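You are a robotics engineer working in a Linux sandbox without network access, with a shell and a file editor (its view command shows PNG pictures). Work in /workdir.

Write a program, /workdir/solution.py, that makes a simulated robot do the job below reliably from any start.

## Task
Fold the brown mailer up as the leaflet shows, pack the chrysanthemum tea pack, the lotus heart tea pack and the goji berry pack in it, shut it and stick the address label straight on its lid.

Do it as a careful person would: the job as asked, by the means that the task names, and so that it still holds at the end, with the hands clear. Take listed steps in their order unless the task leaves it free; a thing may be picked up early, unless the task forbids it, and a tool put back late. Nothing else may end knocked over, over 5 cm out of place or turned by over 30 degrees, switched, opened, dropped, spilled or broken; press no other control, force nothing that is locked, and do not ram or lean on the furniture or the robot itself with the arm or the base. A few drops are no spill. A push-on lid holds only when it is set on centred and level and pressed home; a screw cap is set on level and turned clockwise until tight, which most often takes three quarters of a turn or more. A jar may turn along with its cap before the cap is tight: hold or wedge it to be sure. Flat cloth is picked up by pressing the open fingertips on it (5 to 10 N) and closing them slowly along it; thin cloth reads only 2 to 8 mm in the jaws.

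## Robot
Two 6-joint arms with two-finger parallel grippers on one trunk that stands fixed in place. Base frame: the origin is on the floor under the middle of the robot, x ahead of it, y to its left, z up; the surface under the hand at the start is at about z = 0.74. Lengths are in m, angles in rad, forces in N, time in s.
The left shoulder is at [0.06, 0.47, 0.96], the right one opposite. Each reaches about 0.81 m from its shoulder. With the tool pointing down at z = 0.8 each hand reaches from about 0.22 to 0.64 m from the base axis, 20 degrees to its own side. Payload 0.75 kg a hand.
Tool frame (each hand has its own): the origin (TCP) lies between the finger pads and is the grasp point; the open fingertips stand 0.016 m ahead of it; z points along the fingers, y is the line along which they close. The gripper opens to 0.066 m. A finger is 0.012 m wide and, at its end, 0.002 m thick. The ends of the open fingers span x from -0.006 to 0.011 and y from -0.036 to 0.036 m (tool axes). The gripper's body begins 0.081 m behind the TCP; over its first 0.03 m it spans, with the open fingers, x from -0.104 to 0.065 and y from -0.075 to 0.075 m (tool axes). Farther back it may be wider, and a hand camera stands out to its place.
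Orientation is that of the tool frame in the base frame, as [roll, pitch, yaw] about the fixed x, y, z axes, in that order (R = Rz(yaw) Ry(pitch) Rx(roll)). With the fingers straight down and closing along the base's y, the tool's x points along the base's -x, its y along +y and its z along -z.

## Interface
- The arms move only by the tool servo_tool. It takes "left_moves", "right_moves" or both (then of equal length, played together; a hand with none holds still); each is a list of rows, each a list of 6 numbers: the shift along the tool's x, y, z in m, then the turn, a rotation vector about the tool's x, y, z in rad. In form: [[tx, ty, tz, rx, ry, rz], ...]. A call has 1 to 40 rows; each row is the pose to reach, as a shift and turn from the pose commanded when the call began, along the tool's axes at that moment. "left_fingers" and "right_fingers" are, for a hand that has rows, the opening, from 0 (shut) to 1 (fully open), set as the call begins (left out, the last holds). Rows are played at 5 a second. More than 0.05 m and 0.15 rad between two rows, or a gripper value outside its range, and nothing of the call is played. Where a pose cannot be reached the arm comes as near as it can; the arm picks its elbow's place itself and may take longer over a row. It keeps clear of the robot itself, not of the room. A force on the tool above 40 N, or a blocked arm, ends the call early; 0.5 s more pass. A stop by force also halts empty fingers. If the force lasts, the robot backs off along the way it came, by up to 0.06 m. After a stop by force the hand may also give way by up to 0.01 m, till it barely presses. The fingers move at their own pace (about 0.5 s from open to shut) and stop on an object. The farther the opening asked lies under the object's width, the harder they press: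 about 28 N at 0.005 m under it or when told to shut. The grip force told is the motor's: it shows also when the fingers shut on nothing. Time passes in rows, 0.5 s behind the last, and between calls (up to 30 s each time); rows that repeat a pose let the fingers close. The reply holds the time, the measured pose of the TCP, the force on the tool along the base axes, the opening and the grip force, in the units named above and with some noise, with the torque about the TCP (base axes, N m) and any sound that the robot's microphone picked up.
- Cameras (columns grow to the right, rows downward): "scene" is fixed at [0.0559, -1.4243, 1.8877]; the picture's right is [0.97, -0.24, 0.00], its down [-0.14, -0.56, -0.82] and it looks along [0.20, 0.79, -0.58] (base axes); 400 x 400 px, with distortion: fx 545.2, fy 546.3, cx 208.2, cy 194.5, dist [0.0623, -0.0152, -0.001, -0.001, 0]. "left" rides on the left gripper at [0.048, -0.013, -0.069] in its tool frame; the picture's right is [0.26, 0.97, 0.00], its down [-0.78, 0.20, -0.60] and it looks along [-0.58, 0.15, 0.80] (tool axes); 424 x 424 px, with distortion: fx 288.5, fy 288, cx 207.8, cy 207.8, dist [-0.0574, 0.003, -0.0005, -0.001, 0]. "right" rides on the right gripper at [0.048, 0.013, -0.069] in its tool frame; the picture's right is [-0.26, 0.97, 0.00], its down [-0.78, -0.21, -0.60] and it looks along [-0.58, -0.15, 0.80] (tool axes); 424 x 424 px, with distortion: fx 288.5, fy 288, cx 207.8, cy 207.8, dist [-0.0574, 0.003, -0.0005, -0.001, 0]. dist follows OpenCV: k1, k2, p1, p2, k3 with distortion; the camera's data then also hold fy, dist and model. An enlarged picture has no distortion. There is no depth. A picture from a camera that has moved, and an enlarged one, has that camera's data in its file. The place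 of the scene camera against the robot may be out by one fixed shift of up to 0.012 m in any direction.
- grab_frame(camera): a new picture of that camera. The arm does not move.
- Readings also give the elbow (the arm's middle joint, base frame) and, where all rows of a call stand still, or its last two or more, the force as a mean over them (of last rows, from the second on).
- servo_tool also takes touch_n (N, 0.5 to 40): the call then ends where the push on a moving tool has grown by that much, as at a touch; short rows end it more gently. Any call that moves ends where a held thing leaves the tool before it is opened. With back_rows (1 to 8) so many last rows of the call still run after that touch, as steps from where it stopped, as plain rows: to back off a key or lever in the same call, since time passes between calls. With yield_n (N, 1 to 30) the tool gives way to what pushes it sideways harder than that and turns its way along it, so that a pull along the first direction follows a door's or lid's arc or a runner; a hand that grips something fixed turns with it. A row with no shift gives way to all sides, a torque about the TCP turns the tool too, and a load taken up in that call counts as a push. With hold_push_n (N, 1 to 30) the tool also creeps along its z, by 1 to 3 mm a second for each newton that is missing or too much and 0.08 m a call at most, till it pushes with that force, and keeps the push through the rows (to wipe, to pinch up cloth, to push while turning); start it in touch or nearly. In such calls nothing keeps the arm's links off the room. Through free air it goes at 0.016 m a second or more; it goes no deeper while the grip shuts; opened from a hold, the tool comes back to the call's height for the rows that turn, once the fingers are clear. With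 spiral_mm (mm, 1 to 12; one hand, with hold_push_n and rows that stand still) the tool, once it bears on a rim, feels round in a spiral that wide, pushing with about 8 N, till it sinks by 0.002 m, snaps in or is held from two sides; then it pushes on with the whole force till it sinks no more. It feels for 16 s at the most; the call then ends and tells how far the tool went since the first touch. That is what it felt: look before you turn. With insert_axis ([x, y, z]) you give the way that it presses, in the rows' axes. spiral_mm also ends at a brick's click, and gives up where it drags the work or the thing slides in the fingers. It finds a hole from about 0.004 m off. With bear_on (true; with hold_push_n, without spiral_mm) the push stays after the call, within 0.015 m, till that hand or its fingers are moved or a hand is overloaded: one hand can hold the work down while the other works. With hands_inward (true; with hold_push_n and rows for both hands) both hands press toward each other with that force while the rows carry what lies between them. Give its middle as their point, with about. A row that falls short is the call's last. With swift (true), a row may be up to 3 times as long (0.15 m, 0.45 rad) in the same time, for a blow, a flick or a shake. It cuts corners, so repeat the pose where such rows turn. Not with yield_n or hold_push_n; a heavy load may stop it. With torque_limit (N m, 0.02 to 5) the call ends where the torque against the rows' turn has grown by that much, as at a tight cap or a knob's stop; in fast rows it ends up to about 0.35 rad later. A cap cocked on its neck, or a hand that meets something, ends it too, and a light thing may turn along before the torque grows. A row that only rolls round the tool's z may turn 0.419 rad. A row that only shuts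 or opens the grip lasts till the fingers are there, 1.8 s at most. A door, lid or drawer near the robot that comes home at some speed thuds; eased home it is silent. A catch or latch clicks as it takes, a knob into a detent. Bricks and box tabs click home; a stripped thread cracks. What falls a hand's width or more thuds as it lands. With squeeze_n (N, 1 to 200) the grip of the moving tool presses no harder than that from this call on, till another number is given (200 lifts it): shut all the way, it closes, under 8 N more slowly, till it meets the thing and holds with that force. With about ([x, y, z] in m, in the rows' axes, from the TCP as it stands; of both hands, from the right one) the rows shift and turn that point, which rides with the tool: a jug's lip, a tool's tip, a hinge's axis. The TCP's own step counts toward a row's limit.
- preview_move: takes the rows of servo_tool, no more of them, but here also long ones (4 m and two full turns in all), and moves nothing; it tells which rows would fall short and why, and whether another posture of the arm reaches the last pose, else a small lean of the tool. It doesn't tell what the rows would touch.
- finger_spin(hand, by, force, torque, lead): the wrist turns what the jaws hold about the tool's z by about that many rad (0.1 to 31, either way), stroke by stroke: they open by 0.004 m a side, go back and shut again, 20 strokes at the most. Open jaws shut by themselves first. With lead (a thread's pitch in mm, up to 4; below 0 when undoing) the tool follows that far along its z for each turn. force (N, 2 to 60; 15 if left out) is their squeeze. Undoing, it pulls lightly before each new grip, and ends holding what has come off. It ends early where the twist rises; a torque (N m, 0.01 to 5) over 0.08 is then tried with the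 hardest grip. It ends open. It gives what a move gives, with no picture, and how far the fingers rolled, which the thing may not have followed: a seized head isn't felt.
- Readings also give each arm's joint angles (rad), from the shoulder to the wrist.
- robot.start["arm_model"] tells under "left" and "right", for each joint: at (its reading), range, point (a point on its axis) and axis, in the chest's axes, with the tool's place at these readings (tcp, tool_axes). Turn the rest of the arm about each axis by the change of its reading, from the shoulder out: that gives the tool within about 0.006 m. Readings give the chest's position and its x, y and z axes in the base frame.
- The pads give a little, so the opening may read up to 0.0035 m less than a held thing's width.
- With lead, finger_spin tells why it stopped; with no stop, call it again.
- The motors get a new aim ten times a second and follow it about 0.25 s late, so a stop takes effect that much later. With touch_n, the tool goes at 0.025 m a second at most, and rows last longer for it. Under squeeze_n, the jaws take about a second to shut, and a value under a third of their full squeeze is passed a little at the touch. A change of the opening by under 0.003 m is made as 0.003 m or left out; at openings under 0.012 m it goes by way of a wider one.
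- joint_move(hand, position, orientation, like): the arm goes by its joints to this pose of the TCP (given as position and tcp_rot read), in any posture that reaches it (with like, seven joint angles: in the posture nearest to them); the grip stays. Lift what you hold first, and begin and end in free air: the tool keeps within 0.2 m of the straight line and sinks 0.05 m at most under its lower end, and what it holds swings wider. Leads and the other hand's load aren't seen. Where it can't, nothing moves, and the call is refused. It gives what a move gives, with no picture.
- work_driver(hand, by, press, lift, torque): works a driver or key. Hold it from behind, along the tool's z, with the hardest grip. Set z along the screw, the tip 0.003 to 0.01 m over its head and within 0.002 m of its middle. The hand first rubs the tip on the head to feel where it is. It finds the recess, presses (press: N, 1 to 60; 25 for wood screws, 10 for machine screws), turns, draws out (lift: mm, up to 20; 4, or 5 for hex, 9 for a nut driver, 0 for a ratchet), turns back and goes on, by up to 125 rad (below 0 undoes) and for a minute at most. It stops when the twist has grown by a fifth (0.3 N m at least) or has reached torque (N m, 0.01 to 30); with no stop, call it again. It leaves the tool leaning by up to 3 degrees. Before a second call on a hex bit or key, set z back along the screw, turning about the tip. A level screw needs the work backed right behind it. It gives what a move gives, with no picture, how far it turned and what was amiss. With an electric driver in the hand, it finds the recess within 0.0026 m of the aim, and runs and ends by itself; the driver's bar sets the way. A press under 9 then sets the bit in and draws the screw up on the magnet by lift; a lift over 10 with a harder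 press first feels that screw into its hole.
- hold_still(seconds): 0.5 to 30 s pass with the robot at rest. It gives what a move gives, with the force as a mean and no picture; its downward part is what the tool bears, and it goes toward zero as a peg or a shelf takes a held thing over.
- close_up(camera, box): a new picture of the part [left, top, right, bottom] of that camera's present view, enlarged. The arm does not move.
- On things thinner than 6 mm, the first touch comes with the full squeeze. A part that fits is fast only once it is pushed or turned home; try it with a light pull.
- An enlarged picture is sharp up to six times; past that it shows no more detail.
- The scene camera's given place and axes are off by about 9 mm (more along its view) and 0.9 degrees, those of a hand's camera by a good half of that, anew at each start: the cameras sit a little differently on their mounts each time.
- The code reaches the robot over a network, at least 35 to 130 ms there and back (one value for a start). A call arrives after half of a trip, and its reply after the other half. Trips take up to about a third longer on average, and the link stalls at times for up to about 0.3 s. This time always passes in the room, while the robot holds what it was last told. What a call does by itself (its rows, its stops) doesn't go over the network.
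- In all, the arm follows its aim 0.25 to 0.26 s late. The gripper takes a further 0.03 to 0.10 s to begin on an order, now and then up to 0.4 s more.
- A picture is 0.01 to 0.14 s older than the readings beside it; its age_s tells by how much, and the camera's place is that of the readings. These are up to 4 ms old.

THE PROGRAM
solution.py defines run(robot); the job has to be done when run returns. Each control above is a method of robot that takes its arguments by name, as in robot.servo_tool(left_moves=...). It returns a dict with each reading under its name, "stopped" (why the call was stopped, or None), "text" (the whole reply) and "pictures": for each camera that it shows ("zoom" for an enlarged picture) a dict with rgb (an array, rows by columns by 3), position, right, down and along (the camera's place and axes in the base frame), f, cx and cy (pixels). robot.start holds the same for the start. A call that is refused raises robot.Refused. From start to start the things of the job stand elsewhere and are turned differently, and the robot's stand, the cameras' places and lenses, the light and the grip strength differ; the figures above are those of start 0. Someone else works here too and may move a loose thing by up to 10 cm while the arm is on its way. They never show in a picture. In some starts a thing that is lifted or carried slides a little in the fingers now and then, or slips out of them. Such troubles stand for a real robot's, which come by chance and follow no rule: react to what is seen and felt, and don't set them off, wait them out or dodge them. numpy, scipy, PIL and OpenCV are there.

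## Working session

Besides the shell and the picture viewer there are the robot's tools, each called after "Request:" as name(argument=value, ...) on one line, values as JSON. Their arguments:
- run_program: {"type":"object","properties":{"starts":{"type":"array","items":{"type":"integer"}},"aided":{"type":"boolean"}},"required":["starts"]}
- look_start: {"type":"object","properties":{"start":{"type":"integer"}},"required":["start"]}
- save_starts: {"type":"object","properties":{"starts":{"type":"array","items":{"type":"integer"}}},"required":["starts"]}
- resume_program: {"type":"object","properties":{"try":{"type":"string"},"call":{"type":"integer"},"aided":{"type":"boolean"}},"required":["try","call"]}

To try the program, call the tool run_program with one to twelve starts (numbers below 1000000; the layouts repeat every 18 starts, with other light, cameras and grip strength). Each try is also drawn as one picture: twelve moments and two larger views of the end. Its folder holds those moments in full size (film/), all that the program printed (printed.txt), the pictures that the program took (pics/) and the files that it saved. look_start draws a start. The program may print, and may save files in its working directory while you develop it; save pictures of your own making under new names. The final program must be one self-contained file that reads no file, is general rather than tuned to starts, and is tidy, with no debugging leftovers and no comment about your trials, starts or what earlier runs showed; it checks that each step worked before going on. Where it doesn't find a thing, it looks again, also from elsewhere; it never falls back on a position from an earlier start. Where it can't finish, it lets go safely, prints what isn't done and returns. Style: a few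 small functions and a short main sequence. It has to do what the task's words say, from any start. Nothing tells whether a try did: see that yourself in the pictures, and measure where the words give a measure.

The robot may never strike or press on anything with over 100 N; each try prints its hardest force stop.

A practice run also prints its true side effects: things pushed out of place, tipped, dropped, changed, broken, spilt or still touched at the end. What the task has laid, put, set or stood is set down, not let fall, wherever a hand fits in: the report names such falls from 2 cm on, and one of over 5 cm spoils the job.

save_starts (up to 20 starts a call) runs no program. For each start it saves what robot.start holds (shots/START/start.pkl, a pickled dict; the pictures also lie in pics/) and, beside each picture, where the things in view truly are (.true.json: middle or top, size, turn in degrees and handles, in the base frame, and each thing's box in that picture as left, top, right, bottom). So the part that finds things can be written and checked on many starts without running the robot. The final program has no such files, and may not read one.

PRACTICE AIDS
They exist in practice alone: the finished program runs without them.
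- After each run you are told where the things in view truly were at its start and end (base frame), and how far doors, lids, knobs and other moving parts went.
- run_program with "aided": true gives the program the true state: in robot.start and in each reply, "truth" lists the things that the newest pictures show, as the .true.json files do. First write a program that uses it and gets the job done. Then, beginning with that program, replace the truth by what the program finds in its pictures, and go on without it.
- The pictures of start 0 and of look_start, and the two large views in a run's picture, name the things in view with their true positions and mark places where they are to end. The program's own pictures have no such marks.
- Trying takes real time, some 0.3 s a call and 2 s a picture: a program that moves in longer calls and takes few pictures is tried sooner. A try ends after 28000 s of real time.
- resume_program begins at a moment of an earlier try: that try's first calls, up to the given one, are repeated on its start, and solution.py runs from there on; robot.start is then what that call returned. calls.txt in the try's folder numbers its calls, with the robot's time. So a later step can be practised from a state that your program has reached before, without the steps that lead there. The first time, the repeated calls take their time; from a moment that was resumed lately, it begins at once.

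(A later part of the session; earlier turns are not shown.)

```bash
cd /workdir; cat dev/core.py
```

```text
import numpy as np, cv2
from scipy.spatial.transform import Rotation as Ro
SIDE={'left':1,'right':-1}
OTHER={'left':'right','right':'left'}
inv=np.linalg.inv; norm=np.linalg.norm; rad=np.radians; deg=np.degrees
def Rz(a): c,s=np.cos(a),np.sin(a); return np.array([[c,-s,0],[s,c,0],[0,0,1.]])
def Ry(a): c,s=np.cos(a),np.sin(a); return np.array([[c,0,s],[0,1,0],[-s,0,c]])
def Rx(a): c,s=np.cos(a),np.sin(a); return np.array([[1,0,0],[0,c,-s],[0,s,c]])
def T(R=np.eye(3),p=(0,0,0)):
    M=np.eye(4); M[:3,:3]=R; M[:3,3]=p; return M
def expT(x): return T(cv2.Rodrigues(np.array(x[3:],float))[0],x[:3])
def logT(M): return np.r_[M[:3,3],Ro.from_matrix(M[:3,:3]).as_rotvec()]
def app(M,P): return np.asarray(P)@M[:3,:3].T+M[:3,3]
def unit(v): v=np.array(v,float); return v/norm(v)
def tool(z,x):
    z=unit(z); x=np.array(x,float); x=unit(x-z*(x@z)); return np.column_stack([x,np.cross(z,x),z])
def elev(az,el): return np.array([np.cos(rad(az))*np.cos(rad(el)),np.sin(rad(az))*np.cos(rad(el)),-np.sin(rad(el))])
def interp(A,B,ds=0.02,da=0.12,n=None):
    rv=logT(inv(A)@B)[3:]; d=B[:3,3]-A[:3,3]
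    if n is None: n=max(1,int(np.ceil(max(norm(d)/ds,norm(rv)/da))))
    return [T(A[:3,:3]@cv2.Rodrigues(rv*k/n)[0],A[:3,3]+d*k/n) for k in range(1,n+1)]
LIM=np.array([[-3.054,3.054],[-1.815,1.2217],[0.035,3.1067],[-3.054,3.054],[-1.8326,2.199],[-3.054,3.054]])
def chain(hand,q):
    s=-SIDE[hand]; B=Rz(s*q[0]); sh=np.array([0.06,-s*0.47,0.96]); el=sh+B@Ry(q[1])@[0.0595,0,0.3]; F=B@Ry(q[1]+q[2]); w=el+F@[0,0,0.3]
    R=F@Rz(s*q[3])@Ry(q[4])@Rz(s*q[5])
    return T(R,w+0.1998*R[:,2]),sh,el,w
def fk(hand,q): return chain(hand,q)[0]
def ik(hand,M,near=None):
    s=-SIDE[hand]; R=M[:3,:3]; w=M[:3,3]-0.1998*R[:,2]-[0.06,-s*0.47,0.96]
    a=np.arctan2(w[1],w[0]); L=np.hypot(0.0595,0.3); b=np.arctan2(0.0595,0.3); c=(w@w-L*L-0.09)/(2*L*0.3)
    if abs(c)>1: return None
    e=np.arccos(c); q1=np.arctan2(np.hypot(w[0],w[1]),w[2])-np.arctan2(0.3*np.sin(e),L+0.3*np.cos(e))-b
    W=(Rz(a)@Ry(q1+e+b)).T@R
    Q=[np.array([s*a,q1,e+b,s*np.arctan2(g*W[1,2],g*W[0,2]),g*np.arccos(np.clip(W[2,2],-1,1)),s*np.arctan2(g*W[2,1],-g*W[2,0])]) for g in (1,-1)]
    if near is None: return Q[0]
    return min((near+(q-near+np.pi)%(2*np.pi)-np.pi for q in Q),key=lambda q:np.abs(q-near).sum())
def okq(q,m=0.05): return q is not None and (q>LIM[:,0]+m).all() and (q<LIM[:,1]-m).all()
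def gravity(h,q):
    M,sh,el,w=chain(h,q); d=Rz(-SIDE[h]*q[0])[:,0]
    return 9.81*((0.6*(el-sh)+0.75*((el+w)/2-sh)+0.9*(w+0.1*M[:3,2]-sh))@d)
def friction(h,q):
    g=gravity(h,q); return np.array([2.,5+1.4*g,8,1.5,3,2.5])/1000,np.array([0,2.6*g-10,0,0,0,0])/1000
class Unreachable(Exception): pass
DOWN=tool([0,0,-1],[-1,0,0])
STIFF=np.array([160,260,400,70,110,20.]); TIP=np.array([0.003,0,0.0155]); NONE=np.zeros(3)
def jac(h,q):
    t=app(fk(h,q),TIP); return np.array([(app(fk(h,q+1e-6*d),TIP)-t)/1e-6 for d in np.eye(6)]).T
class Rig:
    def __init__(s,robot):
        s.robot=robot; s.last=robot.start
        s.off={h:np.zeros(6) for h in SIDE}; s.mount={}; s.lag={h:np.zeros((2,6)) for h in SIDE}; s.way={h:np.zeros(6) for h in SIDE}
        s.cmd={h:T(DOWN,s.read(h)[:3,3]) for h in SIDE}; s.aim={h:s.readq(h) for h in SIDE}; s.push={h:NONE for h in SIDE}
    def call(s,name,**k):
        r=getattr(s.robot,name)(**k)
        if 'left_position' in r: s.last=r
        return r
    def read(s,h): return T(Ro.from_euler('xyz',s.last[h+'_tcp_rot']).as_matrix(),s.last[h+'_position'])
    def readq(s,h):
        q=np.delete(s.last[h+'_joint angles'],2); p=ik(h,s.read(h),q)
        return p if p is not None and np.abs(p-q).max()<0.02 else q
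    def q(s,h): return s.readq(h)+s.off[h]
    def pose(s,h): return fk(h,s.q(h))
    def goal(s,h): return fk(h,s.aim[h]+s.off[h])
    def here(s,h): return [(s.aim[h]+s.off[h],s.push[h])]
    def playq(s,paths,**k):
        n=max(map(len,paths.values())); cmds={}; aims={}
        for h,p in paths.items():
            cmds[h]=[]; aims[h]=[]; a=s.aim[h]; way=s.way[h]; p0=s.push[h]
            for q,push in list(p)+[p[-1]]*(n-len(p)):
                J=jac(h,q); q=q-s.off[h]; way=np.clip(way+(q-a+J.T@(push-p0)/STIFF*0.15)/0.003,-1,1); a=q; p0=push; F,sag=friction(h,q)
                lag=s.lag[h]; cmds[h].append(fk(h,q+J.T@push/STIFF+F*way-sag+lag[0]*(1-way)/2+lag[1]*(1+way)/2)); aims[h].append((a,way,push))
        rows=[]; at=dict(s.cmd)
        for i in range(n):
            m=max(len(interp(at[h],cmds[h][i],0.048,0.145)) for h in paths); parts={h:interp(at[h],cmds[h][i],n=m) for h in paths}
            rows+=[(i,{h:parts[h][j] for h in paths}) for j in range(m)]; at=rows[-1][1]
        for i in range(0,len(rows),40):
            part=rows[i:i+40]
            r=s.call('servo_tool',**k,**{h+'_moves':[logT(inv(s.cmd[h])@c[h]).tolist() for _,c in part] for h in paths})
            for h in paths: s.cmd[h]=part[-1][1][h]; s.aim[h],s.way[h],s.push[h]=aims[h][part[-1][0]]
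            if r['stopped']:
                s.say('STOP',r['stopped'])
                for h in paths: s.cmd[h]=s.read(h); s.aim[h]=s.readq(h); s.way[h]=np.zeros(6); s.push[h]=NONE
                return False
        return True
    def line(s,h,goals,ds=0.025,da=0.12):
        A=s.goal(h); q,F=s.here(h)[0]; out=[]
        for B in goals if isinstance(goals,list) else [goals]:
            B,G=B if isinstance(B,tuple) else (B,NONE); G=np.array(G,float); n=max(len(interp(A,B,ds,da)),int(np.ceil(norm(G-F)/6)))
            for i,M in enumerate(interp(A,B,n=n)):
                q=ik(h,M,q)
                if q is None or not okq(q-s.off[h],0.0): raise Unreachable(f'{h} {M[:3,3]} {q}')
                out.append((q,F+(G-F)*(i+1)/n))
            A=B; F=G
        return out
    def swing(s,h,goals,ds=0.04,da=0.135):
        qa=s.aim[h]+s.off[h]; out=[]
        for G in goals if isinstance(goals,list) else [goals]:
            qb=ik(h,G) if G.ndim==2 else G
            if not okq(qb,0.0): raise Unreachable(f'{h} {G} {qb}')
            Q=np.linspace(qa,qb,41); P=[fk(h,q) for q in Q]; cost=np.cumsum([0]+[max(norm(d[:3])/ds,norm(d[3:])/da) for d in (logT(inv(a)@b) for a,b in zip(P,P[1:]))])
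            n=max(1,int(np.ceil(cost[-1]))); out+=[(qa+(qb-qa)*t,NONE) for t in np.interp(np.arange(1,n+1)/n*cost[-1],cost,np.linspace(0,1,41))]; qa=qb
        return out
    def go(s,ds=0.025,da=0.12,**k): return s.playq({h:s.line(h,k.pop(h),ds,da) for h in SIDE if h in k},**k)
    def fly(s,**k): return s.playq({h:s.swing(h,k.pop(h)) for h in SIDE if h in k},**k)
    def grip(s,n=2,**k): return s.playq({h:s.here(h)*n for h in k},**{h+'_fingers':w for h,w in k.items()})
    def trim(s,*hands,n=4,tol=0.0012):
        for i in range(n):
            todo=[h for h in hands if norm(s.pose(h)[:3,3]-s.goal(h)[:3,3])>tol]
            if not todo: break
            for h in todo:
                e=s.aim[h]-s.readq(h); way=s.way[h]
                for k,d in enumerate((-1,1)): s.lag[h][k]=np.clip(s.lag[h][k]+e*(way*d>0.9)*[1,1,1,0.5,1,0.5],-0.02,0.02)
                s.way[h]=np.where((e*way<0.9*np.abs(e))&(np.abs(e)>[.002,.002,.002,.01,.003,.02]),np.sign(e),way)
            s.playq({h:s.here(h) for h in todo})
    def sync(s,h):
        M=s.read(h); p=M[:3,3].round(4); r=Ro.from_matrix(M[:3,:3]).as_euler('xyz').round(3)
        s.call('joint_move',hand=h,position=p.tolist(),orientation=r.tolist()); s.cmd[h]=T(Ro.from_euler('xyz',r).as_matrix(),p); s.aim[h]=ik(h,s.cmd[h],s.readq(h)); s.way[h]=np.zeros(6)
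    def pic(s,cam): return s.call('grab_frame',camera=cam)['pictures'][cam]
    def say(s,*a): pass
# ---- vision
def camT(c): return T(Ro.from_matrix(np.column_stack([c['right'],c['down'],c['along']])).as_matrix(),c['position'])
def proj(c,Pc):
    x=Pc[...,0]/Pc[...,2]; y=Pc[...,1]/Pc[...,2]
    if 'dist' in c:
        k1,k2,p1,p2,k3=c['dist']; r=np.minimum(x*x+y*y,2.); g=1+k1*r+k2*r*r+k3*r**3
        x,y=x*g+2*p1*x*y+p2*(r+2*x*x),y*g+p1*(r+2*y*y)+2*p2*x*y
    return np.stack([c['cx']+c['f']*x,c['cy']+c.get('fy',c['f'])*y],-1)
HALF=[(-113,0),(-115,6.5),(-119,10),(-124,11),(-124,95),(-122,96),(-120.3,124.3),(-106,150),(-66.5,150),(-62.6,146),None,
 (-60.4,152),(-60.4,163.4),None,(-56.3,165),(-53.3,233.5),(-43,233.5),None,(-19.3,233.5),(19.3,233.5),None,(43,233.5),(53.3,233.5),(56.3,165),None,(60.4,163.4),(60.4,152),None,
 (62.6,146),(66.5,150),(106,150),(120.3,124.3),(121.7,102),None,(128.2,96.5),(131.7,105),(138,114),(148,124.3),(162,135),(174.6,142.8),(211.7,142.8),(232,87.6),None,(240,82.5),(275,82.5),(282.3,81),(290.4,75.8),(295,69),(297.3,60),(297.3,0),None,
 (18.5,89.2),(43.5,89.2),(43.5,94.2),(18.5,94.2),(18.5,89.2),None,(-43.5,89.2),(-18.5,89.2),(-18.5,94.2),(-43.5,94.2),(-43.5,89.2)]
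def outline(step=4):
    P=[];N=[];K=[]
    for i,(a,b) in enumerate(zip(HALF,HALF[1:])):
        if a is None or b is None: continue
        a=np.array(a,float);b=np.array(b,float);L=np.linalg.norm(b-a);n=max(1,int(L/step)); d=(b-a)/L
        for t in (np.arange(n)+.5)/n:
            for s in (1,-1):
                p=a+t*(b-a); P.append([p[0]/1000,s*p[1]/1000,0.003]); N.append([-d[1],s*d[0],0]); K.append(i>=len(HALF)-11)
    return np.array(P),np.array(N),np.array(K)
OP,ON,OK=outline()
def samp(im,p): p=p.astype(np.float32); return cv2.remap(im,p[...,0],p[...,1],cv2.INTER_LINEAR,borderMode=cv2.BORDER_REPLICATE)
def feat(c):
    f=c['rgb'].astype(np.float32); return f[...,0]*0.7+f[...,1]*0.3-f[...,2], f.max(2)
def fitcam(c,CB,sig=(0.01,)*3+(0.06,)*3,coarse=40,mask=None):
    F,V=feat(c); F=cv2.GaussianBlur(F,(0,0),0.7); H,W=F.shape; CB0=CB.copy(); sig=np.array(sig)
    def pts(CB):
        Pc=app(CB,OP); p=proj(c,Pc); t=proj(c,app(CB,OP+1e-4*np.cross(ON,[0,0,1])))-p; n=np.stack([-t[:,1],t[:,0]],1); n/=np.linalg.norm(n,axis=1)[:,None]+1e-12
        n*=np.sign(((proj(c,app(CB,OP+1e-4*ON))-p)*n).sum(1))[:,None]
        ok=(Pc[:,2]>0.03)&(np.abs(Pc[:,:2]/Pc[:,2:]).max(1)<1)&(p>3).all(1)&(p<W-4).all(1)
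        return p,n,ok
    if coarse:
        G=cv2.GaussianBlur(F,(0,0),2.5); gx=cv2.Sobel(G,-1,1,0)/8; gy=cv2.Sobel(G,-1,0,1)/8; g=np.hypot(gx,gy); k=(cv2.erode(V,np.ones((9,9)))>25)/(g+2); gx*=k;gy*=k
        best=(-1,)
        d=np.stack(np.meshgrid(np.arange(-coarse,coarse+1,2),np.arange(-coarse,coarse+1,2)),-1).reshape(-1,2)
        for rz in np.arange(-0.09,0.091,0.03):
            M=T(Rz(rz))@CB; p,n,ok=pts(M); ok&=~OK
            if ok.sum()<10: continue
            q=p[ok][None]+d[:,None]; s=-(samp(gx,q)*n[ok,0]+samp(gy,q)*n[ok,1]).sum(1); i=s.argmax()
            if s[i]>best[0]: best=(s[i],T(Ry(d[i,0]/c['f']*0.85)@Rx(-d[i,1]/c['f']*0.85))@M)
        if best[0]>0: CB=best[1]
    for rng in [12,10,8,6,4,3,3,2.5,2.5]:
        p,n,ok=pts(CB)
        if rng>4: ok&=~OK
        if ok.sum()<10: return None
        s=np.arange(-rng-1,rng+1.01,0.5); q=p[ok,None]+n[ok,None]*s[None,:,None]; f=samp(F,q); g=f[:,:-4]-f[:,4:]; s=s[2:-2]
        i=np.clip((g*np.exp(-0.3*(s/rng)**2)).argmax(1),1,len(s)-2); r=np.arange(len(i)); a,b_,d=g[r,i-1],g[r,i],g[r,i+1]
        off=s[i]+0.25*np.clip((a-d)/(a-2*b_+d-1e-6),-2,2); e=p[ok]+n[ok]*off[:,None]
        w=np.clip((b_-5)/10,0,1)*(samp(V,(e+n[ok]*7)[None])[0]>35)
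        for it in range(2):
            p0=proj(c,app(CB,OP[ok])); res=((e-p0)*n[ok]).sum(1)
            J=np.stack([((proj(c,app(expT(1e-5*np.eye(6)[k])@CB,OP[ok]))-p0)*n[ok]).sum(1)/1e-5 for k in range(6)],1)
            ww=w/(1+(res/(rng/5))**2)**2/1.0**2; x0=logT(CB@inv(CB0)); A=J.T@(J*ww[:,None])+np.diag(1/sig**2)
            CB=expT(np.linalg.solve(A,J.T@(ww*res)-x0/sig**2))@CB
    good=(w>0.5)&(np.abs(res)<1)
    return dict(CB=CB,n=int(good.sum()),of=int((w>0.5).sum()),rms=np.sqrt(np.mean(res[good]**2)),info=A,P=OP[ok][good],e=e[good],nn=n[ok][good])

def finger_edges(w):
    out=[]; t=np.linspace(0.12,0.9,10)[:,None]
    for s in (1,-1):
        A=np.array([0.008,s*(w/2+0.002),0.0155]); Ai=np.array([0.008,s*w/2,0.0155]); Bi=np.array([-0.0018,s*w/2,0.0155]); mid=np.array([0.003,s*(w/2+0.003),0])
        out+=[(a+t*(b-a),mid) for a,b in [(A,A+0.035*np.array([0.198,s*0.442,-1])),(Ai,Bi),(Bi,Bi+0.04*np.array([-0.364,s*0.101,-1]))]]
    return out
def fit_fingers(pics,X,w):
    """camera mount from the outline of the open fingers; returns mount and information"""
    c=pics[0]; V=cv2.GaussianBlur(np.mean([p['rgb'].mean(2) for p in pics],0).astype(np.float32),(0,0),0.7); E=finger_edges(w); P=np.vstack([e for e,m in E]); x=np.zeros(6)
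    prior=np.diag(1/np.array([.005]*3+[.012]*3)**2); at=lambda x,P:proj(c,app(inv(X@expT(x)),P))
    for rng in [45,30,20,12,6,4,3]:
        p=at(x,P); N=[]
        for e,m in E:
            a=at(x,e); d=a[-1]-a[0]; n=unit([-d[1],d[0]]); N+=[n*np.sign(n@(a[0]-at(x,m)))]*len(e)
        N=np.array(N); s=np.arange(-rng,rng+.1,.25); f=samp(V,p[:,None]+N[:,None]*s[None,:,None]); g=(f[:,8:]-f[:,:-8])*(f[:,:-8]<90)
        off=s[4:-4][g.argmax(1)]; w=(g.max(1)>15)&(p>3).all(1)&(p<V.shape[0]-4).all(1)
        J=np.stack([((at(x+1e-5*d,P)-p)*N).sum(1)/1e-5 for d in np.eye(6)],1); dx=np.zeros(6)
        for it in range(5):
            ww=w/(1+((off-J@dx)/(rng/5))**2)/(1+rng/5)**2; A=J.T@(J*ww[:,None]); dx=np.linalg.solve(A+prior,J.T@(ww*off)-prior@x)
        x=x+dx
    return X@expT(x),A
def nominal_mount(h):
    s=SIDE[h]; return T(Ro.from_matrix([[0.256*s,-0.7758,-0.5767],[0.9667,0.2055*s,0.1525*s],[0,-0.5966,0.8026]]).as_matrix(),[0.0478,-0.0127*s,-0.0696])
def planar(x): return T(Rz(x[2]),[x[0],x[1],0])
def solve_calibration(views,fingers,B0):
    sig=np.r_[.05,.05,.2,np.tile([.015,.005,.008,.025,.04,.02,.005,.005,.005,.012,.012,.012],2)]; x=np.zeros(27); at={'left':3,'right':15}
    def errors(x):
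        out=[]
        for h,q,f in views:
            o=at[h]; out.append(logT(inv(fk(h,q+x[o:o+6])@nominal_mount(h)@expT(x[o+6:o+12]))@B0@planar(x)@inv(f['CB'])))
        return out+[logT(inv(fingers[h][0])@nominal_mount(h)@expT(x[at[h]+6:at[h]+12])) for h in SIDE]
    W=[inv(inv(f['info'])*0.3+np.diag([2e-7]*3+[2e-6]*3)) for h,q,f in views]+[fingers[h][1] for h in SIDE]
    for it in range(7):
        e=np.array(errors(x))
        if it<3: J=np.stack([(np.array(errors(x+1e-5*d))-e)/1e-5 for d in np.eye(27)],2)
        A=np.diag(1/sig**2); g=-x/sig**2; chi=[a@w@a for a,w in zip(e,W)]
        for a,j,w,c in zip(e,J,W,chi): w=w/(1+c/15*(it>1)); A+=j.T@w@j; g-=j.T@w@a
        x+=np.linalg.solve(A,g)
    return B0@planar(x),{h:x[at[h]:at[h]+6] for h in SIDE},{h:nominal_mount(h)@expT(x[at[h]+6:at[h]+12]) for h in SIDE},np.array(chi)
LOOKS=[((0.30,-0.14,1.02),150,68,180),((0.34,-0.17,0.91),140,45,180),((0.38,-0.17,0.91),160,45,270),((0.29,-0.29,0.89),90,48,240),((0.35,-0.13,0.93),80,80,210),((0.33,-0.15,0.92),350,52,330)]
def mirror(M,h): 
    if h=='right': return M
    S=np.diag([1.,-1,1,1]); return S@M@S
def calibrate(g,B0):
    views=[]; pics={h:[] for h in SIDE}
    for p,az,el,a in LOOKS:
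        M=T(tool(elev(az,el),elev(a,0)),p); g.fly(left=mirror(M,'left'),right=M,left_fingers=1,right_fingers=1); g.call('hold_still',seconds=0.5)
        for h in SIDE:
            c=g.pic(h); pics[h].append(c); f=fitcam(c,inv(camT(c))@B0)
            g.say('view',h,f and (f['n'],f['of']))
            if f and f['n']>60 and f['n']>0.85*f['of']: views.append((h,g.readq(h),f))
    fingers={h:fit_fingers(pics[h],nominal_mount(h),g.last[h+'_width']) for h in SIDE}
    B,g.off,g.mount,chi=solve_calibration(views,fingers,B0); g.say('calib',chi.round(0),g.off,logT(inv(B0)@B))
    return B
```

```bash
cd /workdir; cat dev/model.py dev/dev.py dev/steps.py; cat mk.sh last.sh
```

```text
# ---- mailer model (mm in the flat blank; u toward the lid, v to the left)
def both(half): return half+[(u,-v) for u,v in half[::-1]]
PANELS={'base':(None,None,None,both([(-59,98.2),(59,98.2)])),
 'front':('base',(-59,0),(-1,0),both([(-113,0.1),(-115,6.5),(-119,10),(-124,11),(-124,95),(-59,95)])),
 'back':('base',(59,0),(1,0),both([(59,95),(124,95)])),
 'lid':('back',(124,0),(1,0),both([(124,87),(238.7,87)])),
 'tuck':('lid',(238.7,0),(1,0),both([(238.7,82.5),(275,82.5),(282.3,81),(290.4,75.8),(295,69),(297.3,60)]))}
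for s_,n_ in ((1,'L'),(-1,'R')):
    ear=[(62.6,95),(62.6,146),(66.5,150),(106,150),(120.3,124.3),(122,95)]
    for name,parent,v,shape in [('fear','front',95,[(-u,v) for u,v in ear[::-1]]),('bear','back',95,ear),
        ('wing','lid',87,[(126.5,87),(128.2,96.5),(131.7,105),(138,114),(148,124.3),(162,135),(174.6,142.8),(211.7,142.8),(232,87)]),
        ('outer','base',98.2,[(-60.4,98.2),(-60.4,163.4),(60.4,163.4),(60.4,98.2)]),('top','outer'+n_,163.4,[(-56.4,163.4),(-56.1,170.2),(56.1,170.2),(56.4,163.4)]),
        ('inner','top'+n_,170.2,[(-56.1,170.2),(-53.3,233.5),(53.3,233.5),(56.1,170.2)])]:
        PANELS[name+n_]=(parent,(0,s_*v),(0,s_),[(a,s_*b) for a,b in shape[::s_]])
HINGES=list(PANELS)[1:]
def frames(angles):
    F={'base':np.eye(4)}
    for name in HINGES:
        parent,at,out,_=PANELS[name]; R=cv2.Rodrigues(np.array([out[1],-out[0],0.])*rad(angles.get(name,0)))[0]; c=np.array([*at,1.5])/1000
        F[name]=F[parent]@T(R,c-R@c)
    return F
def spot(angles,panel,u,v,z=0): return app(frames(angles)[panel],np.array([u,v,z])/1000)*1000
# ---- development harness
import pickle, os, traceback
np.set_printoptions(precision=3,suppress=True,linewidth=220)
class Dev(Rig):
    KEEP=None
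    def __init__(s,robot):
        s.f=open('log.txt','w'); s.log=[('start',{},robot.start)]; s.truth=robot.start.get('truth'); s.n0=0; s.marks={}
        super().__init__(robot); s.scene=robot.start['pictures'].get('scene'); s.fix=np.eye(4)
    def say(s,*a): print(*a,file=s.f,flush=True)
    def call(s,name,**k):
        r=super().call(name,**k)
        if 'truth' in r: s.truth=r['truth']
        s.log.append((name,k,dict(r,state=s.last,pose={h:s.pose(h) for h in SIDE},goal={h:s.goal(h) for h in SIDE},cmd=dict(s.cmd))))
        return r
    def n(s): return s.n0+len(s.log)-1
    def mark(s,name):
        s.call('hold_still',seconds=0.5); s.say('MARK',name,s.n(),'t',s.last['clock'])
        d={k:v for k,v in s.__dict__.items() if k not in('robot','f','log')}; d['n0']=s.n(); pickle.dump(d,open(f'mark_{name}.pkl','wb'))
    def resume(s,run,name):
        last=s.last; s.__dict__.update(pickle.load(open(f'/workdir/runs/{run}/mark_{name}.pkl','rb'))); s.last=last
    def thing(s,n):
        for t in s.truth or []:
            if t['name']==n: return t
    def tbox(s):
        m=s.thing('brown mailer'); return s.fix@T(Rz(rad(m['yaw']+90)),[m['centre'][0],m['centre'][1],0.74])
    def zoom(s,P,half,cam='scene'):
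        c=s.scene; p=app(inv(camT(c)),P); u,v=proj(c,p); h=min(half*c['f']/p[2],199); u=np.clip(u,h,399-h); v=np.clip(v,h,399-h)
        return s.call('close_up',camera=cam,box=[u-h,v-h,u+h,v+h])['pictures']['zoom']
    def st(s,tag,*hands,tip=(0.003,0,0.0155)):
        m=s.thing('brown mailer'); ab=lambda n:''.join(w[0] for w in n.split()[2:]).upper(); o=f'{tag} #{s.n()}'
        B=s.tbox() if m else s.B
        for h in hands: o+=f' {h[0]}{(app(inv(B)@s.pose(h),tip)*1000).round().astype(int)} F{np.round(s.last[h+"_ft_force"]).astype(int)}'
        if m: o+=f" box{(logT(inv(s.B)@B)[[0,1]]*1000).round().astype(int)}{deg(logT(inv(s.B)@B)[5]):.0f} "+(f"TILT{m['tilt']} " if m['tilt'] else '')+""+s.angles()
        if 'sound' in s.last['text']: o+=' SOUND '+[l for l in s.last['text'].split('\n') if 'sound' in l][0]
        s.say(' '.join(o.split()))
    def now(s): return {NAMES[t['name'][13:]]:t['now'] for t in s.truth if 'now' in t}
    def see(s,*need):
        s.ang=dict(getattr(s,'ang',{})); P=np.mean([spot(s.ang,k,*np.mean(PANELS[k][3],0)) for k in need+('base',)],0)/1000
        for how in ([0.08,0.14] if need else [])+['scene','right','left']:
            s.pic(how) if isinstance(how,str) else s.zoom(app(s.B,P),how); s.ang.update(s.now())
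            if s.thing('brown mailer'):
                s.B=s.tbox()
                if all(k in s.now() for k in need): break
        else: s.say('unseen',need)
        return s.B
    def angles(s): return ' '.join(f'{k}={v:.0f}' for k,v in sorted((NAMES[t['name'][13:]],t['now']) for t in s.truth if 'now' in t) if abs(v)>1.5)
    def begin(s):
        [s.sync(h) for h in SIDE]; B0=s.tbox(); s.B=calibrate(s,B0); s.fix=s.B@inv(B0); s.mark('cal')
def run(robot):
    g=Dev(robot)
    try: main(g)
    except Exception: g.say(traceback.format_exc())
    finally: pickle.dump(g.log,open('log.pkl','wb'))
def at(B,p,z,x,tip=(0.003,0,0.0155)):
    R=tool(z,x); return B@T(R,np.array(p)/1000-R@tip)
def variant(): return int(os.getcwd().split('start')[-1])//18
NAMES={'front wall':'front','back wall':'back','lid':'lid','tuck flap':'tuck'}
for a_,b_ in (('left','L'),('right','R')): NAMES.update({f'{a_} {k}':v+b_ for k,v in {'front ear':'fear','back ear':'bear','outer wall':'outer','wall top':'top','inner wall':'inner','lid wing':'wing'}.items()})
# ---- steps
UP=np.array([0,0,1.]); U=np.array([1.,0,0]); V=np.array([0,1.,0]); TAG={'left':'L','right':'R'}
def place(x,y,yaw=0): return T(Rz(rad(yaw)),[x,y,0.74])
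def shifted(M,d): return T(p=d)@M
def rise(g,*hands,dz=0.06): g.go(**{h:[shifted(g.goal(h),0.008*UP),shifted(g.goal(h),dz*UP)] for h in hands})
def holder(B,h,u,v,z,lean=0.6,back=0.0,x=None): return at(B,[u,SIDE[h]*v,z],[back,-SIDE[h]*lean,-1],-U if x is None else x)
def slide(g,goal,v=80):
    B=g.B; H=lambda B,h,z:holder(B,h,0,v,z,back=0.2)
    g.fly(**{h:H(B,h,130) for h in SIDE},left_fingers=0,right_fingers=0)
    g.go(**{h:H(B,h,15) for h in SIDE}); g.go(ds=0.006,**{h:[H(B,h,3),(H(B,h,3),-5*UP)] for h in SIDE})
    way=interp(B,goal,0.005,0.03); d=unit(goal[:3,3]-B[:3,3]+1e-9)
    g.go(**{h:[(H(M,h,3),-5*UP+3*d) for M in way]+[(H(goal,h,3),-5*UP+3*d),H(goal,h,12),H(goal,h,60)] for h in SIDE})
    g.see(); g.say('slid',(logT(inv(goal)@g.B)[[0,1,5]]*1000).round())
def hold(g,h,u,v,force=15,**k):
    H=lambda z:holder(g.B,h,u,v,z,**k)
    g.go(**{h:[H(80),H(15)],h+'_fingers':0}); g.go(ds=0.006,**{h:[H(3),(H(3),-force*UP)]})
def pad(B,n,z,side,w):
    R=tool(z,np.cross(n,z)*np.sign(np.cross(n,z)@side)); tip=np.array([0.008 if R[2,0]<0 else -0.002,np.sign(R[:,1]@n)*w/2,0.0155])
    return lambda p:at(B,p,z,R[:,0],tip),tip
def prise(g,h,hinge,c,n,t,out,side,w,force,top=72,ds=0.008):
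    c=np.array(c,float); arc=lambda a:spot({hinge:a},hinge,*c)
    for stroke in range(4):
        B=g.see(hinge); a0=g.ang.get(hinge,0); g.st(f'prise {hinge} {a0}')
        if a0>25: return True
        P,tip=pad(B,n,-UP-out*n-side*t,t,w); e=arc(a0); depth=min(e[2],12); sink=-depth*(UP+(out+0.1)*n+side*t)
        g.go(**{h:[P(e+8*n+40*UP),P(e+sink+7*n+8*UP)],h+'_fingers':w/0.066}); g.trim(h)
        way=[P(e+sink+6*n),(P(e+sink+6*n),-2*UP),(P(e+sink),-2*UP),(P(e+sink),B[:3,:3]@(-force*n)-2*UP)]; g.go(ds=0.003,**{h:way}); g.st('load',h,tip=tip)
        g.go(ds=ds,**{h:[(P(arc(a)+sink),(B@frames({hinge:a})[hinge])[:3,:3]@(-force*np.interp(a,[30,60],[1,0.5])*n+2*UP)) for a in np.linspace(a0,top,9)[1:]]}); g.st('top',h,tip=tip)
        g.go(**{h:[P(arc(top)+20*UP),P(arc(top)*[0,0,1]+c+20*UP+8*n)]})
def lift_lid(g,h):
    s=SIDE[h]; hold(g,OTHER[h],-30,20,x=-s*V); n=np.array([.94,s*.345,0]); t=np.array([-.345,s*.94,0]); c=[226.5,s*102.5,0]
    g.fly(**{h:pad(g.B,n,-UP-0.25*n-0.35*t,t,0.05)[0](c+80*UP)})
    prise(g,h,'back',c,n,t,0.25,0.35,0.05,7.5,ds=0.015); g.go(**{h:shifted(g.goal(h),[-0.05,s*0.12,0])}); rise(g,OTHER[h])
def lift_front(g,h):
    s=SIDE[h]; c=[-124,s*25,0]
    g.fly(**{h:pad(g.B,-U,-UP+0.1*U-0.03*s*V,s*V,0.066)[0](c+80*UP+60*s*V)}); hold(g,OTHER[h],45,15,force=22,lean=0.7)
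    prise(g,h,'front',c,-U,s*V,0.1,0.03,0.066,11,ds=0.006); g.go(**{h:shifted(g.goal(h),[0,s*0.03,0.03])})
def drag(g,h,d,force=8):
    M=g.goal(h); f=3*unit(d); F=g.push[h]
    g.go(ds=0.005,**{h:[(M,-force*UP),(shifted(M,d),-force*UP+f),(shifted(M,d),-force*UP+f),(shifted(M,d),F)]})
def fold_front(g,h):
    s=SIDE[h]; B=g.see('front'); a0=g.ang['front']; tip=[0.008,0,0.0155]; R=B[:3,:3]; v=s*40
    E=lambda p,lean=0:at(B,p,[lean,-s*0.45,-1],U,tip); edge=lambda a,d:E(spot({'front':a},'front',-124,v)+d*np.array([-0.22,-s*0.45,-1]))
    N=lambda a,f:R@frames({'front':a})['front'][:3,2]*f; face=lambda a,r:E(spot({'front':a},'front',-59-r,v),0.1)
    g.fly(**{h:shifted(edge(a0,-40),[-0.012,0,0]),h+'_fingers':0}); g.go(**{h:shifted(edge(a0,20),[-0.006,0,0])}); g.st('ready',h,tip=tip)
    g.go(ds=0.008,**{h:[(edge(a,np.interp(a,[a0,100],[20,10])),N(a,4)) for a in np.linspace(a0,100,6)]}); g.st('a100',h,tip=tip)
    for a in (125,150,170,180): g.go(ds=0.008,**{h:(face(a,54),N(a,5))}); g.st(f'a{a}',h,tip=tip)
    g.go(**{h:(face(180,54),-10*UP)}); g.st('pressed',h,tip=tip); g.zoom(app(B,[0,0,0.03]),0.15)
    g.go(**{h:[face(150,55),face(120,60),face(100,70),face(100,110)]}); g.see('front'); g.st('free')
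def fold_back(g,h):
    s=SIDE[h]; o=OTHER[h]; B=g.see('back','lid'); a0=g.ang['back']; lid=g.ang['lid']; R=B[:3,:3]
    E=lambda p,lean=0.0:at(B,p,[lean,-s*0.55,-1],s*V); edge=lambda a,d:E(spot({'back':a,'lid':lid},'lid',226.5,s*102.5)+d*np.array([-0.45,-s*0.55,-1])+4*U)
    N=lambda a,f:R@frames({'back':a})['back'][:3,2]*f
    g.fly(**{h:shifted(edge(a0,-20),[0.0,0,0]),h+'_fingers':0}); g.go(**{h:[shifted(edge(a0,0),[0.008,0,0]),shifted(edge(a0,25),[0.008,0,0])]}); g.st('ready',h)
    for a in (45,65,85,105): g.go(ds=0.015,**{h:(edge(a,25),N(a,1.5))}); g.st(f'a{a}',h)
    face=lambda a,r,v:(E(spot({'back':a,'lid':0},'lid',59+r,s*v,-2),-0.25),N(a,300/r))
    g.go(ds=0.015,**{h:face(120,125,80)}); g.st('a120',h)
    g.go(**{o:[shifted(g.goal(o),0.01*UP),shifted(g.goal(o),[0,-s*0.07,0.09]),shifted(g.goal(o),[0,-s*0.2,0.09])]}); g.st('left',h)
    for a,r in ((130,95),(138,70),(145,54),(155,54),(165,54),(175,54)): g.go(ds=0.01,**{h:face(a,r,60)}); g.st(f'a{a}',h)
    g.zoom(app(B,[0,0,0.03]),0.2); face2=lambda *a:face(*a)[0]
    g.go(**{h:[face2(150,54,60),face2(120,55,70),shifted(face2(100,55,70),[0.04,s*0.06,0]),shifted(face2(100,55,70),[0.05,s*0.16,0.05])]}); g.see('back','lid'); g.st('free'); g.zoom(app(B,[0,0,0.08]),0.2)
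#!/bin/bash
cd /workdir; cat dev/core.py dev/model.py dev/dev.py dev/steps.py "$@" > solution.py; python3 -m py_compile solution.py
#!/bin/bash
# last.sh [ncols size skip]: log + montage of the last run
cd /workdir; d=$(ls -d runs/* | tail -1); echo $d; grep -v "^view" $d/log.txt | cut -c1-230
f=$(ls $d/pics/*.png | grep -v "/000_" | tail -n ${3:-12}); [ -n "$f" ] && python3 mont.py pics/a.png ${1:-3} ${2:-400} $f
```

View /workdir/start0/pics/000_scene.png

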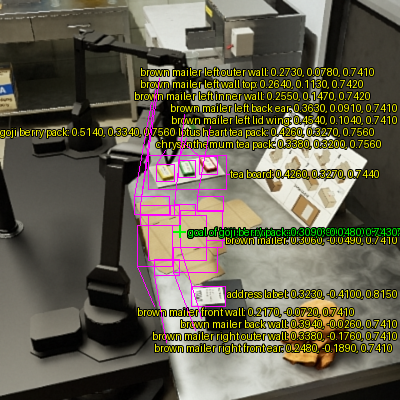

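```bash
cd /workdir; cat dev/viz.py dev/trial.py dev/an.py dev/e.py; ls runs; ls runs/022*; ls runs/022*/film runs/022*/pics; cat runs/022*/log.txt; ls pics
```

```text
import sys; sys.path.insert(0,'/workdir/dev')
from core import *
exec(open('/workdir/dev/model.py').read())
from scipy.spatial import ConvexHull, cKDTree
np.set_printoptions(precision=2,suppress=True,linewidth=200)
def bx(x,y,z): return np.array([[a,b,c] for a in x for b in y for c in z],float)
def parts(h,w):
    w=w*500; P={}
    for s in (1,-1):
        P['finger%d'%s]=np.vstack([bx([-2,8],[s*w,s*(w+2)],[15.5]),bx([-27,22],[s*(w+7),s*(w+33)],[-55]),bx([-27,22],[s*(w+7),s*(w+35)],[-81])])
    P['rail']=bx([-28,25],[-75,75],[-111,-81]); P['motor']=bx([-40,35],[-38,38],[-165,-111]); P['wrist']=bx([-30,30],[-30,30],[-215,-165])
    P['d405']=bx([-104,-28],[-24,24],[-135,-85]); P['cam']=bx([42,66],[-SIDE[h]*15-12,-SIDE[h]*15+12],[-95,-66])
    return {k:v/1000 for k,v in P.items()}
def solids(h,M,w,q=None):
    S={k:app(M,v) for k,v in parts(h,w).items()}
    if q is not None:
        _,sh,el,wr=chain(h,q); R=tool(wr-el,[0.01,0,1]); S['forearm']=app(T(R,el),bx([-.025,.025],[-.03,.03],[0,0.3]))
    return S
def surface(V,step=0.005):
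    out=[V]
    for t in ConvexHull(V).simplices:
        a,b,c=V[t]; n=int(max(norm(a-b),norm(a-c),norm(b-c))/step)+1; i,j=np.mgrid[:n+1,:n+1]; k=i+j<=n
        out.append(a+np.outer(i[k]/n,b-a)+np.outer(j[k]/n,c-a))
    return np.vstack(out)
_G={}
def grid(name,step=3):
    if name not in _G:
        P=np.array(PANELS[name][3],np.float32); lo=P.min(0); hi=P.max(0)
        G=[(u,v) for u in np.arange(lo[0],hi[0],step*2) for v in np.arange(lo[1],hi[1],step*2) if cv2.pointPolygonTest(P,(float(u),float(v)),False)>=0]
        for a,b in zip(P,np.roll(P,1,0)): G+=list(np.linspace(a,b,int(norm(a-b)/2)+2))
        _G[name]=np.c_[np.array(G),np.full(len(G),1.5)]/1000
    return _G[name]
def sdist(V,P):
    E=ConvexHull(V).equations; return (P@E[:,:3].T+E[:,3]).max(1).min()
def clear(B,ang,hands,lim=0.008):
    """list of near things: hands={h:(M,w)}"""
    F=frames(ang); out=[]; S={}
    for h,(M,w) in hands.items():
        q=ik(h,M)
        if not okq(q): out.append(f'{h[0]}:REACH {q}'); q=None
        elif abs(q[4])<0.2: out.append(f'{h[0]}:sing{q[4]:.2f}')
        S[h]=solids(h,M,w,q)
        for k,V in S[h].items():
            for n in PANELS:
                d=sdist(V,app(B@F[n],grid(n)))-0.0015
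                if d<(0.003 if 'fing' in k else lim): out.append(f'{h[0]}.{k}-{n}:{d*1000:.0f}')
            z=V[:,2].min()-0.74
            if z<(0 if 'fing' in k else lim): out.append(f'{h[0]}.{k}-table:{z*1000:.0f}')
            P=surface(V,0.02); d=np.maximum(P[:,0]-0.16,P[:,2]-0.833).min()
            if d<0.02 and k!='forearm': out.append(f'{h[0]}.{k}-platform:{d*1000:.0f}')
    if len(S)==2:
        best=min((sdist(V,surface(U,0.01)),a,b) for a,V in S['left'].items() for b,U in S['right'].items())
        if best[0]<0.03: out.append(f'hands {best[1]}-{best[2]}:{best[0]*1000:.0f}')
    return out
def render(B,ang,hands,eye,look=(0,0,0.05),f=700,n=400):
    C=B@T(tool(np.array(look)-eye,np.cross(np.array(look)-eye,[0,0,1])),eye); c=dict(f=f,cx=n/2,cy=n/2); im=np.full((n,n,3),200,np.uint8); F=frames(ang); tri=[]
    for name in PANELS: tri.append((app(B@F[name],np.c_[PANELS[name][3],np.full(len(PANELS[name][3]),1.5)]/1000),(220,180,110)))
    for h,(M,w) in hands.items():
        q=ik(h,M)
        for V in solids(h,M,w,q).values(): tri+=[(V[t],(90,90,160) if h=='left' else (160,90,90)) for t in ConvexHull(V).simplices]
    Z=np.full((n,n),9.); ys,xs=np.mgrid[:n,:n]; ray=np.stack([(xs-n/2)/f,(ys-n/2)/f,np.ones((n,n))],-1)
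    for P,col in tri:
        Pc=app(inv(C),P)
        if Pc[:,2].min()<0.02: continue
        N=np.cross(Pc-Pc.mean(0),np.roll(Pc,1,0)-Pc.mean(0)).sum(0)
        if norm(N)<1e-9: continue
        N=unit(N); m=np.zeros((n,n),np.uint8); p=proj(c,Pc).round().astype(np.int32); cv2.fillPoly(m,[p],1)
        if col[0]==220: cv2.polylines(m,[p],True,2)
        z=(Pc[0]@N)/(ray@N+1e-9); k=(m>0)&(z<Z)&(z>0); Z[k]=z[k]; im[k]=np.array(col)*(0.55+0.45*abs(N@unit([.3,.5,.8]))); im[k&(m==2)]=40
    return im
def overlay(c,S,k=2):
    im=cv2.resize(c['rgb'],None,fx=k,fy=k,interpolation=cv2.INTER_CUBIC); im=(255*(im/255.)**0.55).astype(np.uint8)
    for V in S.values():
        p=(proj(c,app(inv(camT(c)),V))*k).astype(np.int32); cv2.polylines(im,[cv2.convexHull(p)],True,(255,0,0),1)
    return im
def at(B,p,z,x,tip=(0.003,0,0.0155)):
    R=tool(z,x); return B@T(R,np.array(p)/1000-R@tip)
def save(ims,cols=4,name='a'):
    ims=list(ims)+[ims[0]*0]*(-len(ims)%cols); cv2.imwrite(f'/workdir/pics/{name}.png',np.vstack([np.hstack(ims[i:i+cols]) for i in range(0,len(ims),cols)])[...,::-1])
def trial(g,h,panel,hinge,c,n,t,out,side,w,F0,perp,As,saw=0):
    B=g.see(hinge); R=B[:3,:3]; c=np.array(c,float); g.say('trial',panel,F0,saw,g.ang.get(hinge))
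    P,tip=pad(B,n,-UP-out*n-side*t,t,w)
    def st(a):
        A={NAMES[t['name'][13:]]:t['now'] for t in g.truth if 'now' in t}
        q=app(inv(g.tbox()@frames(A)[panel])@g.pose(h),tip)*1000; g.say(a,q.round(1),A.get(hinge),g.angles(),np.round(g.last[h+'_ft_force']),(logT(inv(B)@g.tbox())[[0,1,5]]*1000).round()); return q
    g.fly(**{h:P(c+6*n+70*UP),h+'_fingers':w/0.066}); g.go(**{h:P(c+6*n+8*UP)}); g.trim(h); g.see(hinge)
    g.go(ds=0.003,**{h:[P(c+6*n),(P(c+6*n),-2*UP),(P(c),-2*UP),(P(c),R@(-F0*n)-2*UP)]}); st('load')
    if saw:
        g.call('hold_still',seconds=2); st('wait')
        for k in (1,-1,0): g.go(ds=0.003,**{h:(P(c+saw*k*t),R@(-F0*n+(k or 1)*4*t)-1*UP)}); st('saw')
    for a in As:
        F=frames({hinge:a})[hinge]
        g.go(ds=0.008,**{h:(P(app(F,c/1000)*1000),R@F[:3,:3]@(-F0*n+perp*UP))})
        if st(a)[2]>8: break
    rise(g,h,dz=0.02); g.go(**{h:T(p=[0,-0.04,0.03])@g.goal(h)})
import sys,pickle; sys.path.insert(0,'/workdir/dev')
from viz import *
exec(open('/workdir/dev/dev.py').read().split("def variant")[1].split('\n',1)[1])
def load(run): return pickle.load(open(f'/workdir/runs/{run}/log.pkl','rb'))
def angs(r): return {NAMES[t['name'][13:]]:t['now'] for t in r['truth'] if 'now' in t}
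def main(g):
    g.resume('021_start3','C'); drag(g,'left',[-0.02,0,0]); fold_back(g,'right'); g.mark('back')
002_start4
003_start4
004_start3
005_start16
006_start3
007_start3
007_start5
008_start3
009_start3
010_start21
010_start3
010_start39
011_start3
012_start21
012_start3
012_start39
013_start21
013_start3
013_start39
014_start3
015_start3
016_start3
017_start3
018_start3
019_start3
020_start3
021_start3
022_start3
calls.txt
film
film.png
log.pkl
log.txt
mark_back.pkl
pics
printed.txt
solution.py
runs/022_start3/film:
00_142s.png
01_151s.png
02_151s.png
03_159s.png
04_168s.png
05_177s.png
06_177s.png
07_187s.png
08_198s.png
09_204s.png
10_204s.png
11_205s.png

runs/022_start3/pics:
161_zoom.json
161_zoom.png
178_zoom.json
178_zoom.png
180_zoom.json
180_zoom.png
181_zoom.json
181_zoom.png
182_scene.json
182_scene.png
183_right.json
183_right.png
184_zoom.json
184_zoom.png
ready #129 r[223 -97 47] F[9 1 4] box[0 0]0 back=21 fearL=-38 front=88
a45 #130 r[189 -98 105] F[13 -1 3] box[-3 1]-1 back=42 fearL=-38 front=88 lid=2 wingR=4
a65 #131 r[141 -96 141] F[11 -2 5] box[-3 1]-1 back=59 fearL=-38 front=88 lid=7 wingR=4
a85 #132 r[ 97 -95 147] F[14 -2 0] box[-8 2]-5 back=54 fearL=-38 front=87 lid=39 wingL=-2 wingR=5
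STOP stopped in row 4 (left hand): the force on the tool passed its limit at 40 N (the readings are from after the stop); the commanded pose is now the measured one
a105 #133 r[ 97 -89 149] F[-4 -3 0] box[-21 9]-16 back=55 fearL=-38 front=87 lid=38 wingL=-3 wingR=2
a120 #134 r[ 93 -80 116] F[-4 -3 1] box[-39 36]-30 back=58 front=88 lid=35 wingL=-3
left #135 r[107 -77 116] F[-3 -3 1] box[-45 45]-34 TILT5 back=50 fearL=-38 lid=33 wingL=-3
a130 #136 r[113 -78 80] F[-2 -5 3] box[-58 64]-29 back=52 fearL=-38 lid=32 wingL=-3
a138 #137 r[128 -76 58] F[-3 -6 7] box[-59 70]-29 back=28 fearL=-38 lid=60 wingL=-3
a145 #138 r[135 -77 38] F[-4 -5 6] box[-60 73]-29 TILT3 back=11 fearL=-38 lid=78
a155 #139 r[133 -78 34] F[5 2 6] box[-59 74]-29 TILT6 back=11 fearL=-38 lid=83 tuck=-2
a165 #140 r[131 -77 28] F[ 5 1 11] box[-59 73]-29 TILT6 back=6 fearL=-38 lid=89 tuck=-3
a175 #141 r[131 -74 28] F[ 4 -2 17] box[-59 73]-29 TILT10 back=10 fearL=-38 lid=89 tuck=-2
free #147 box[0 0]-0 back=24 front=91 lid=44 wingL=-3
MARK back 149 t 205.4
a.png
lay0.png
lay1.png
m_left0.png
m_left1.png
m_right0.png
m_right1.png
m_scene0.png
m_scene1.png
rect.png
```

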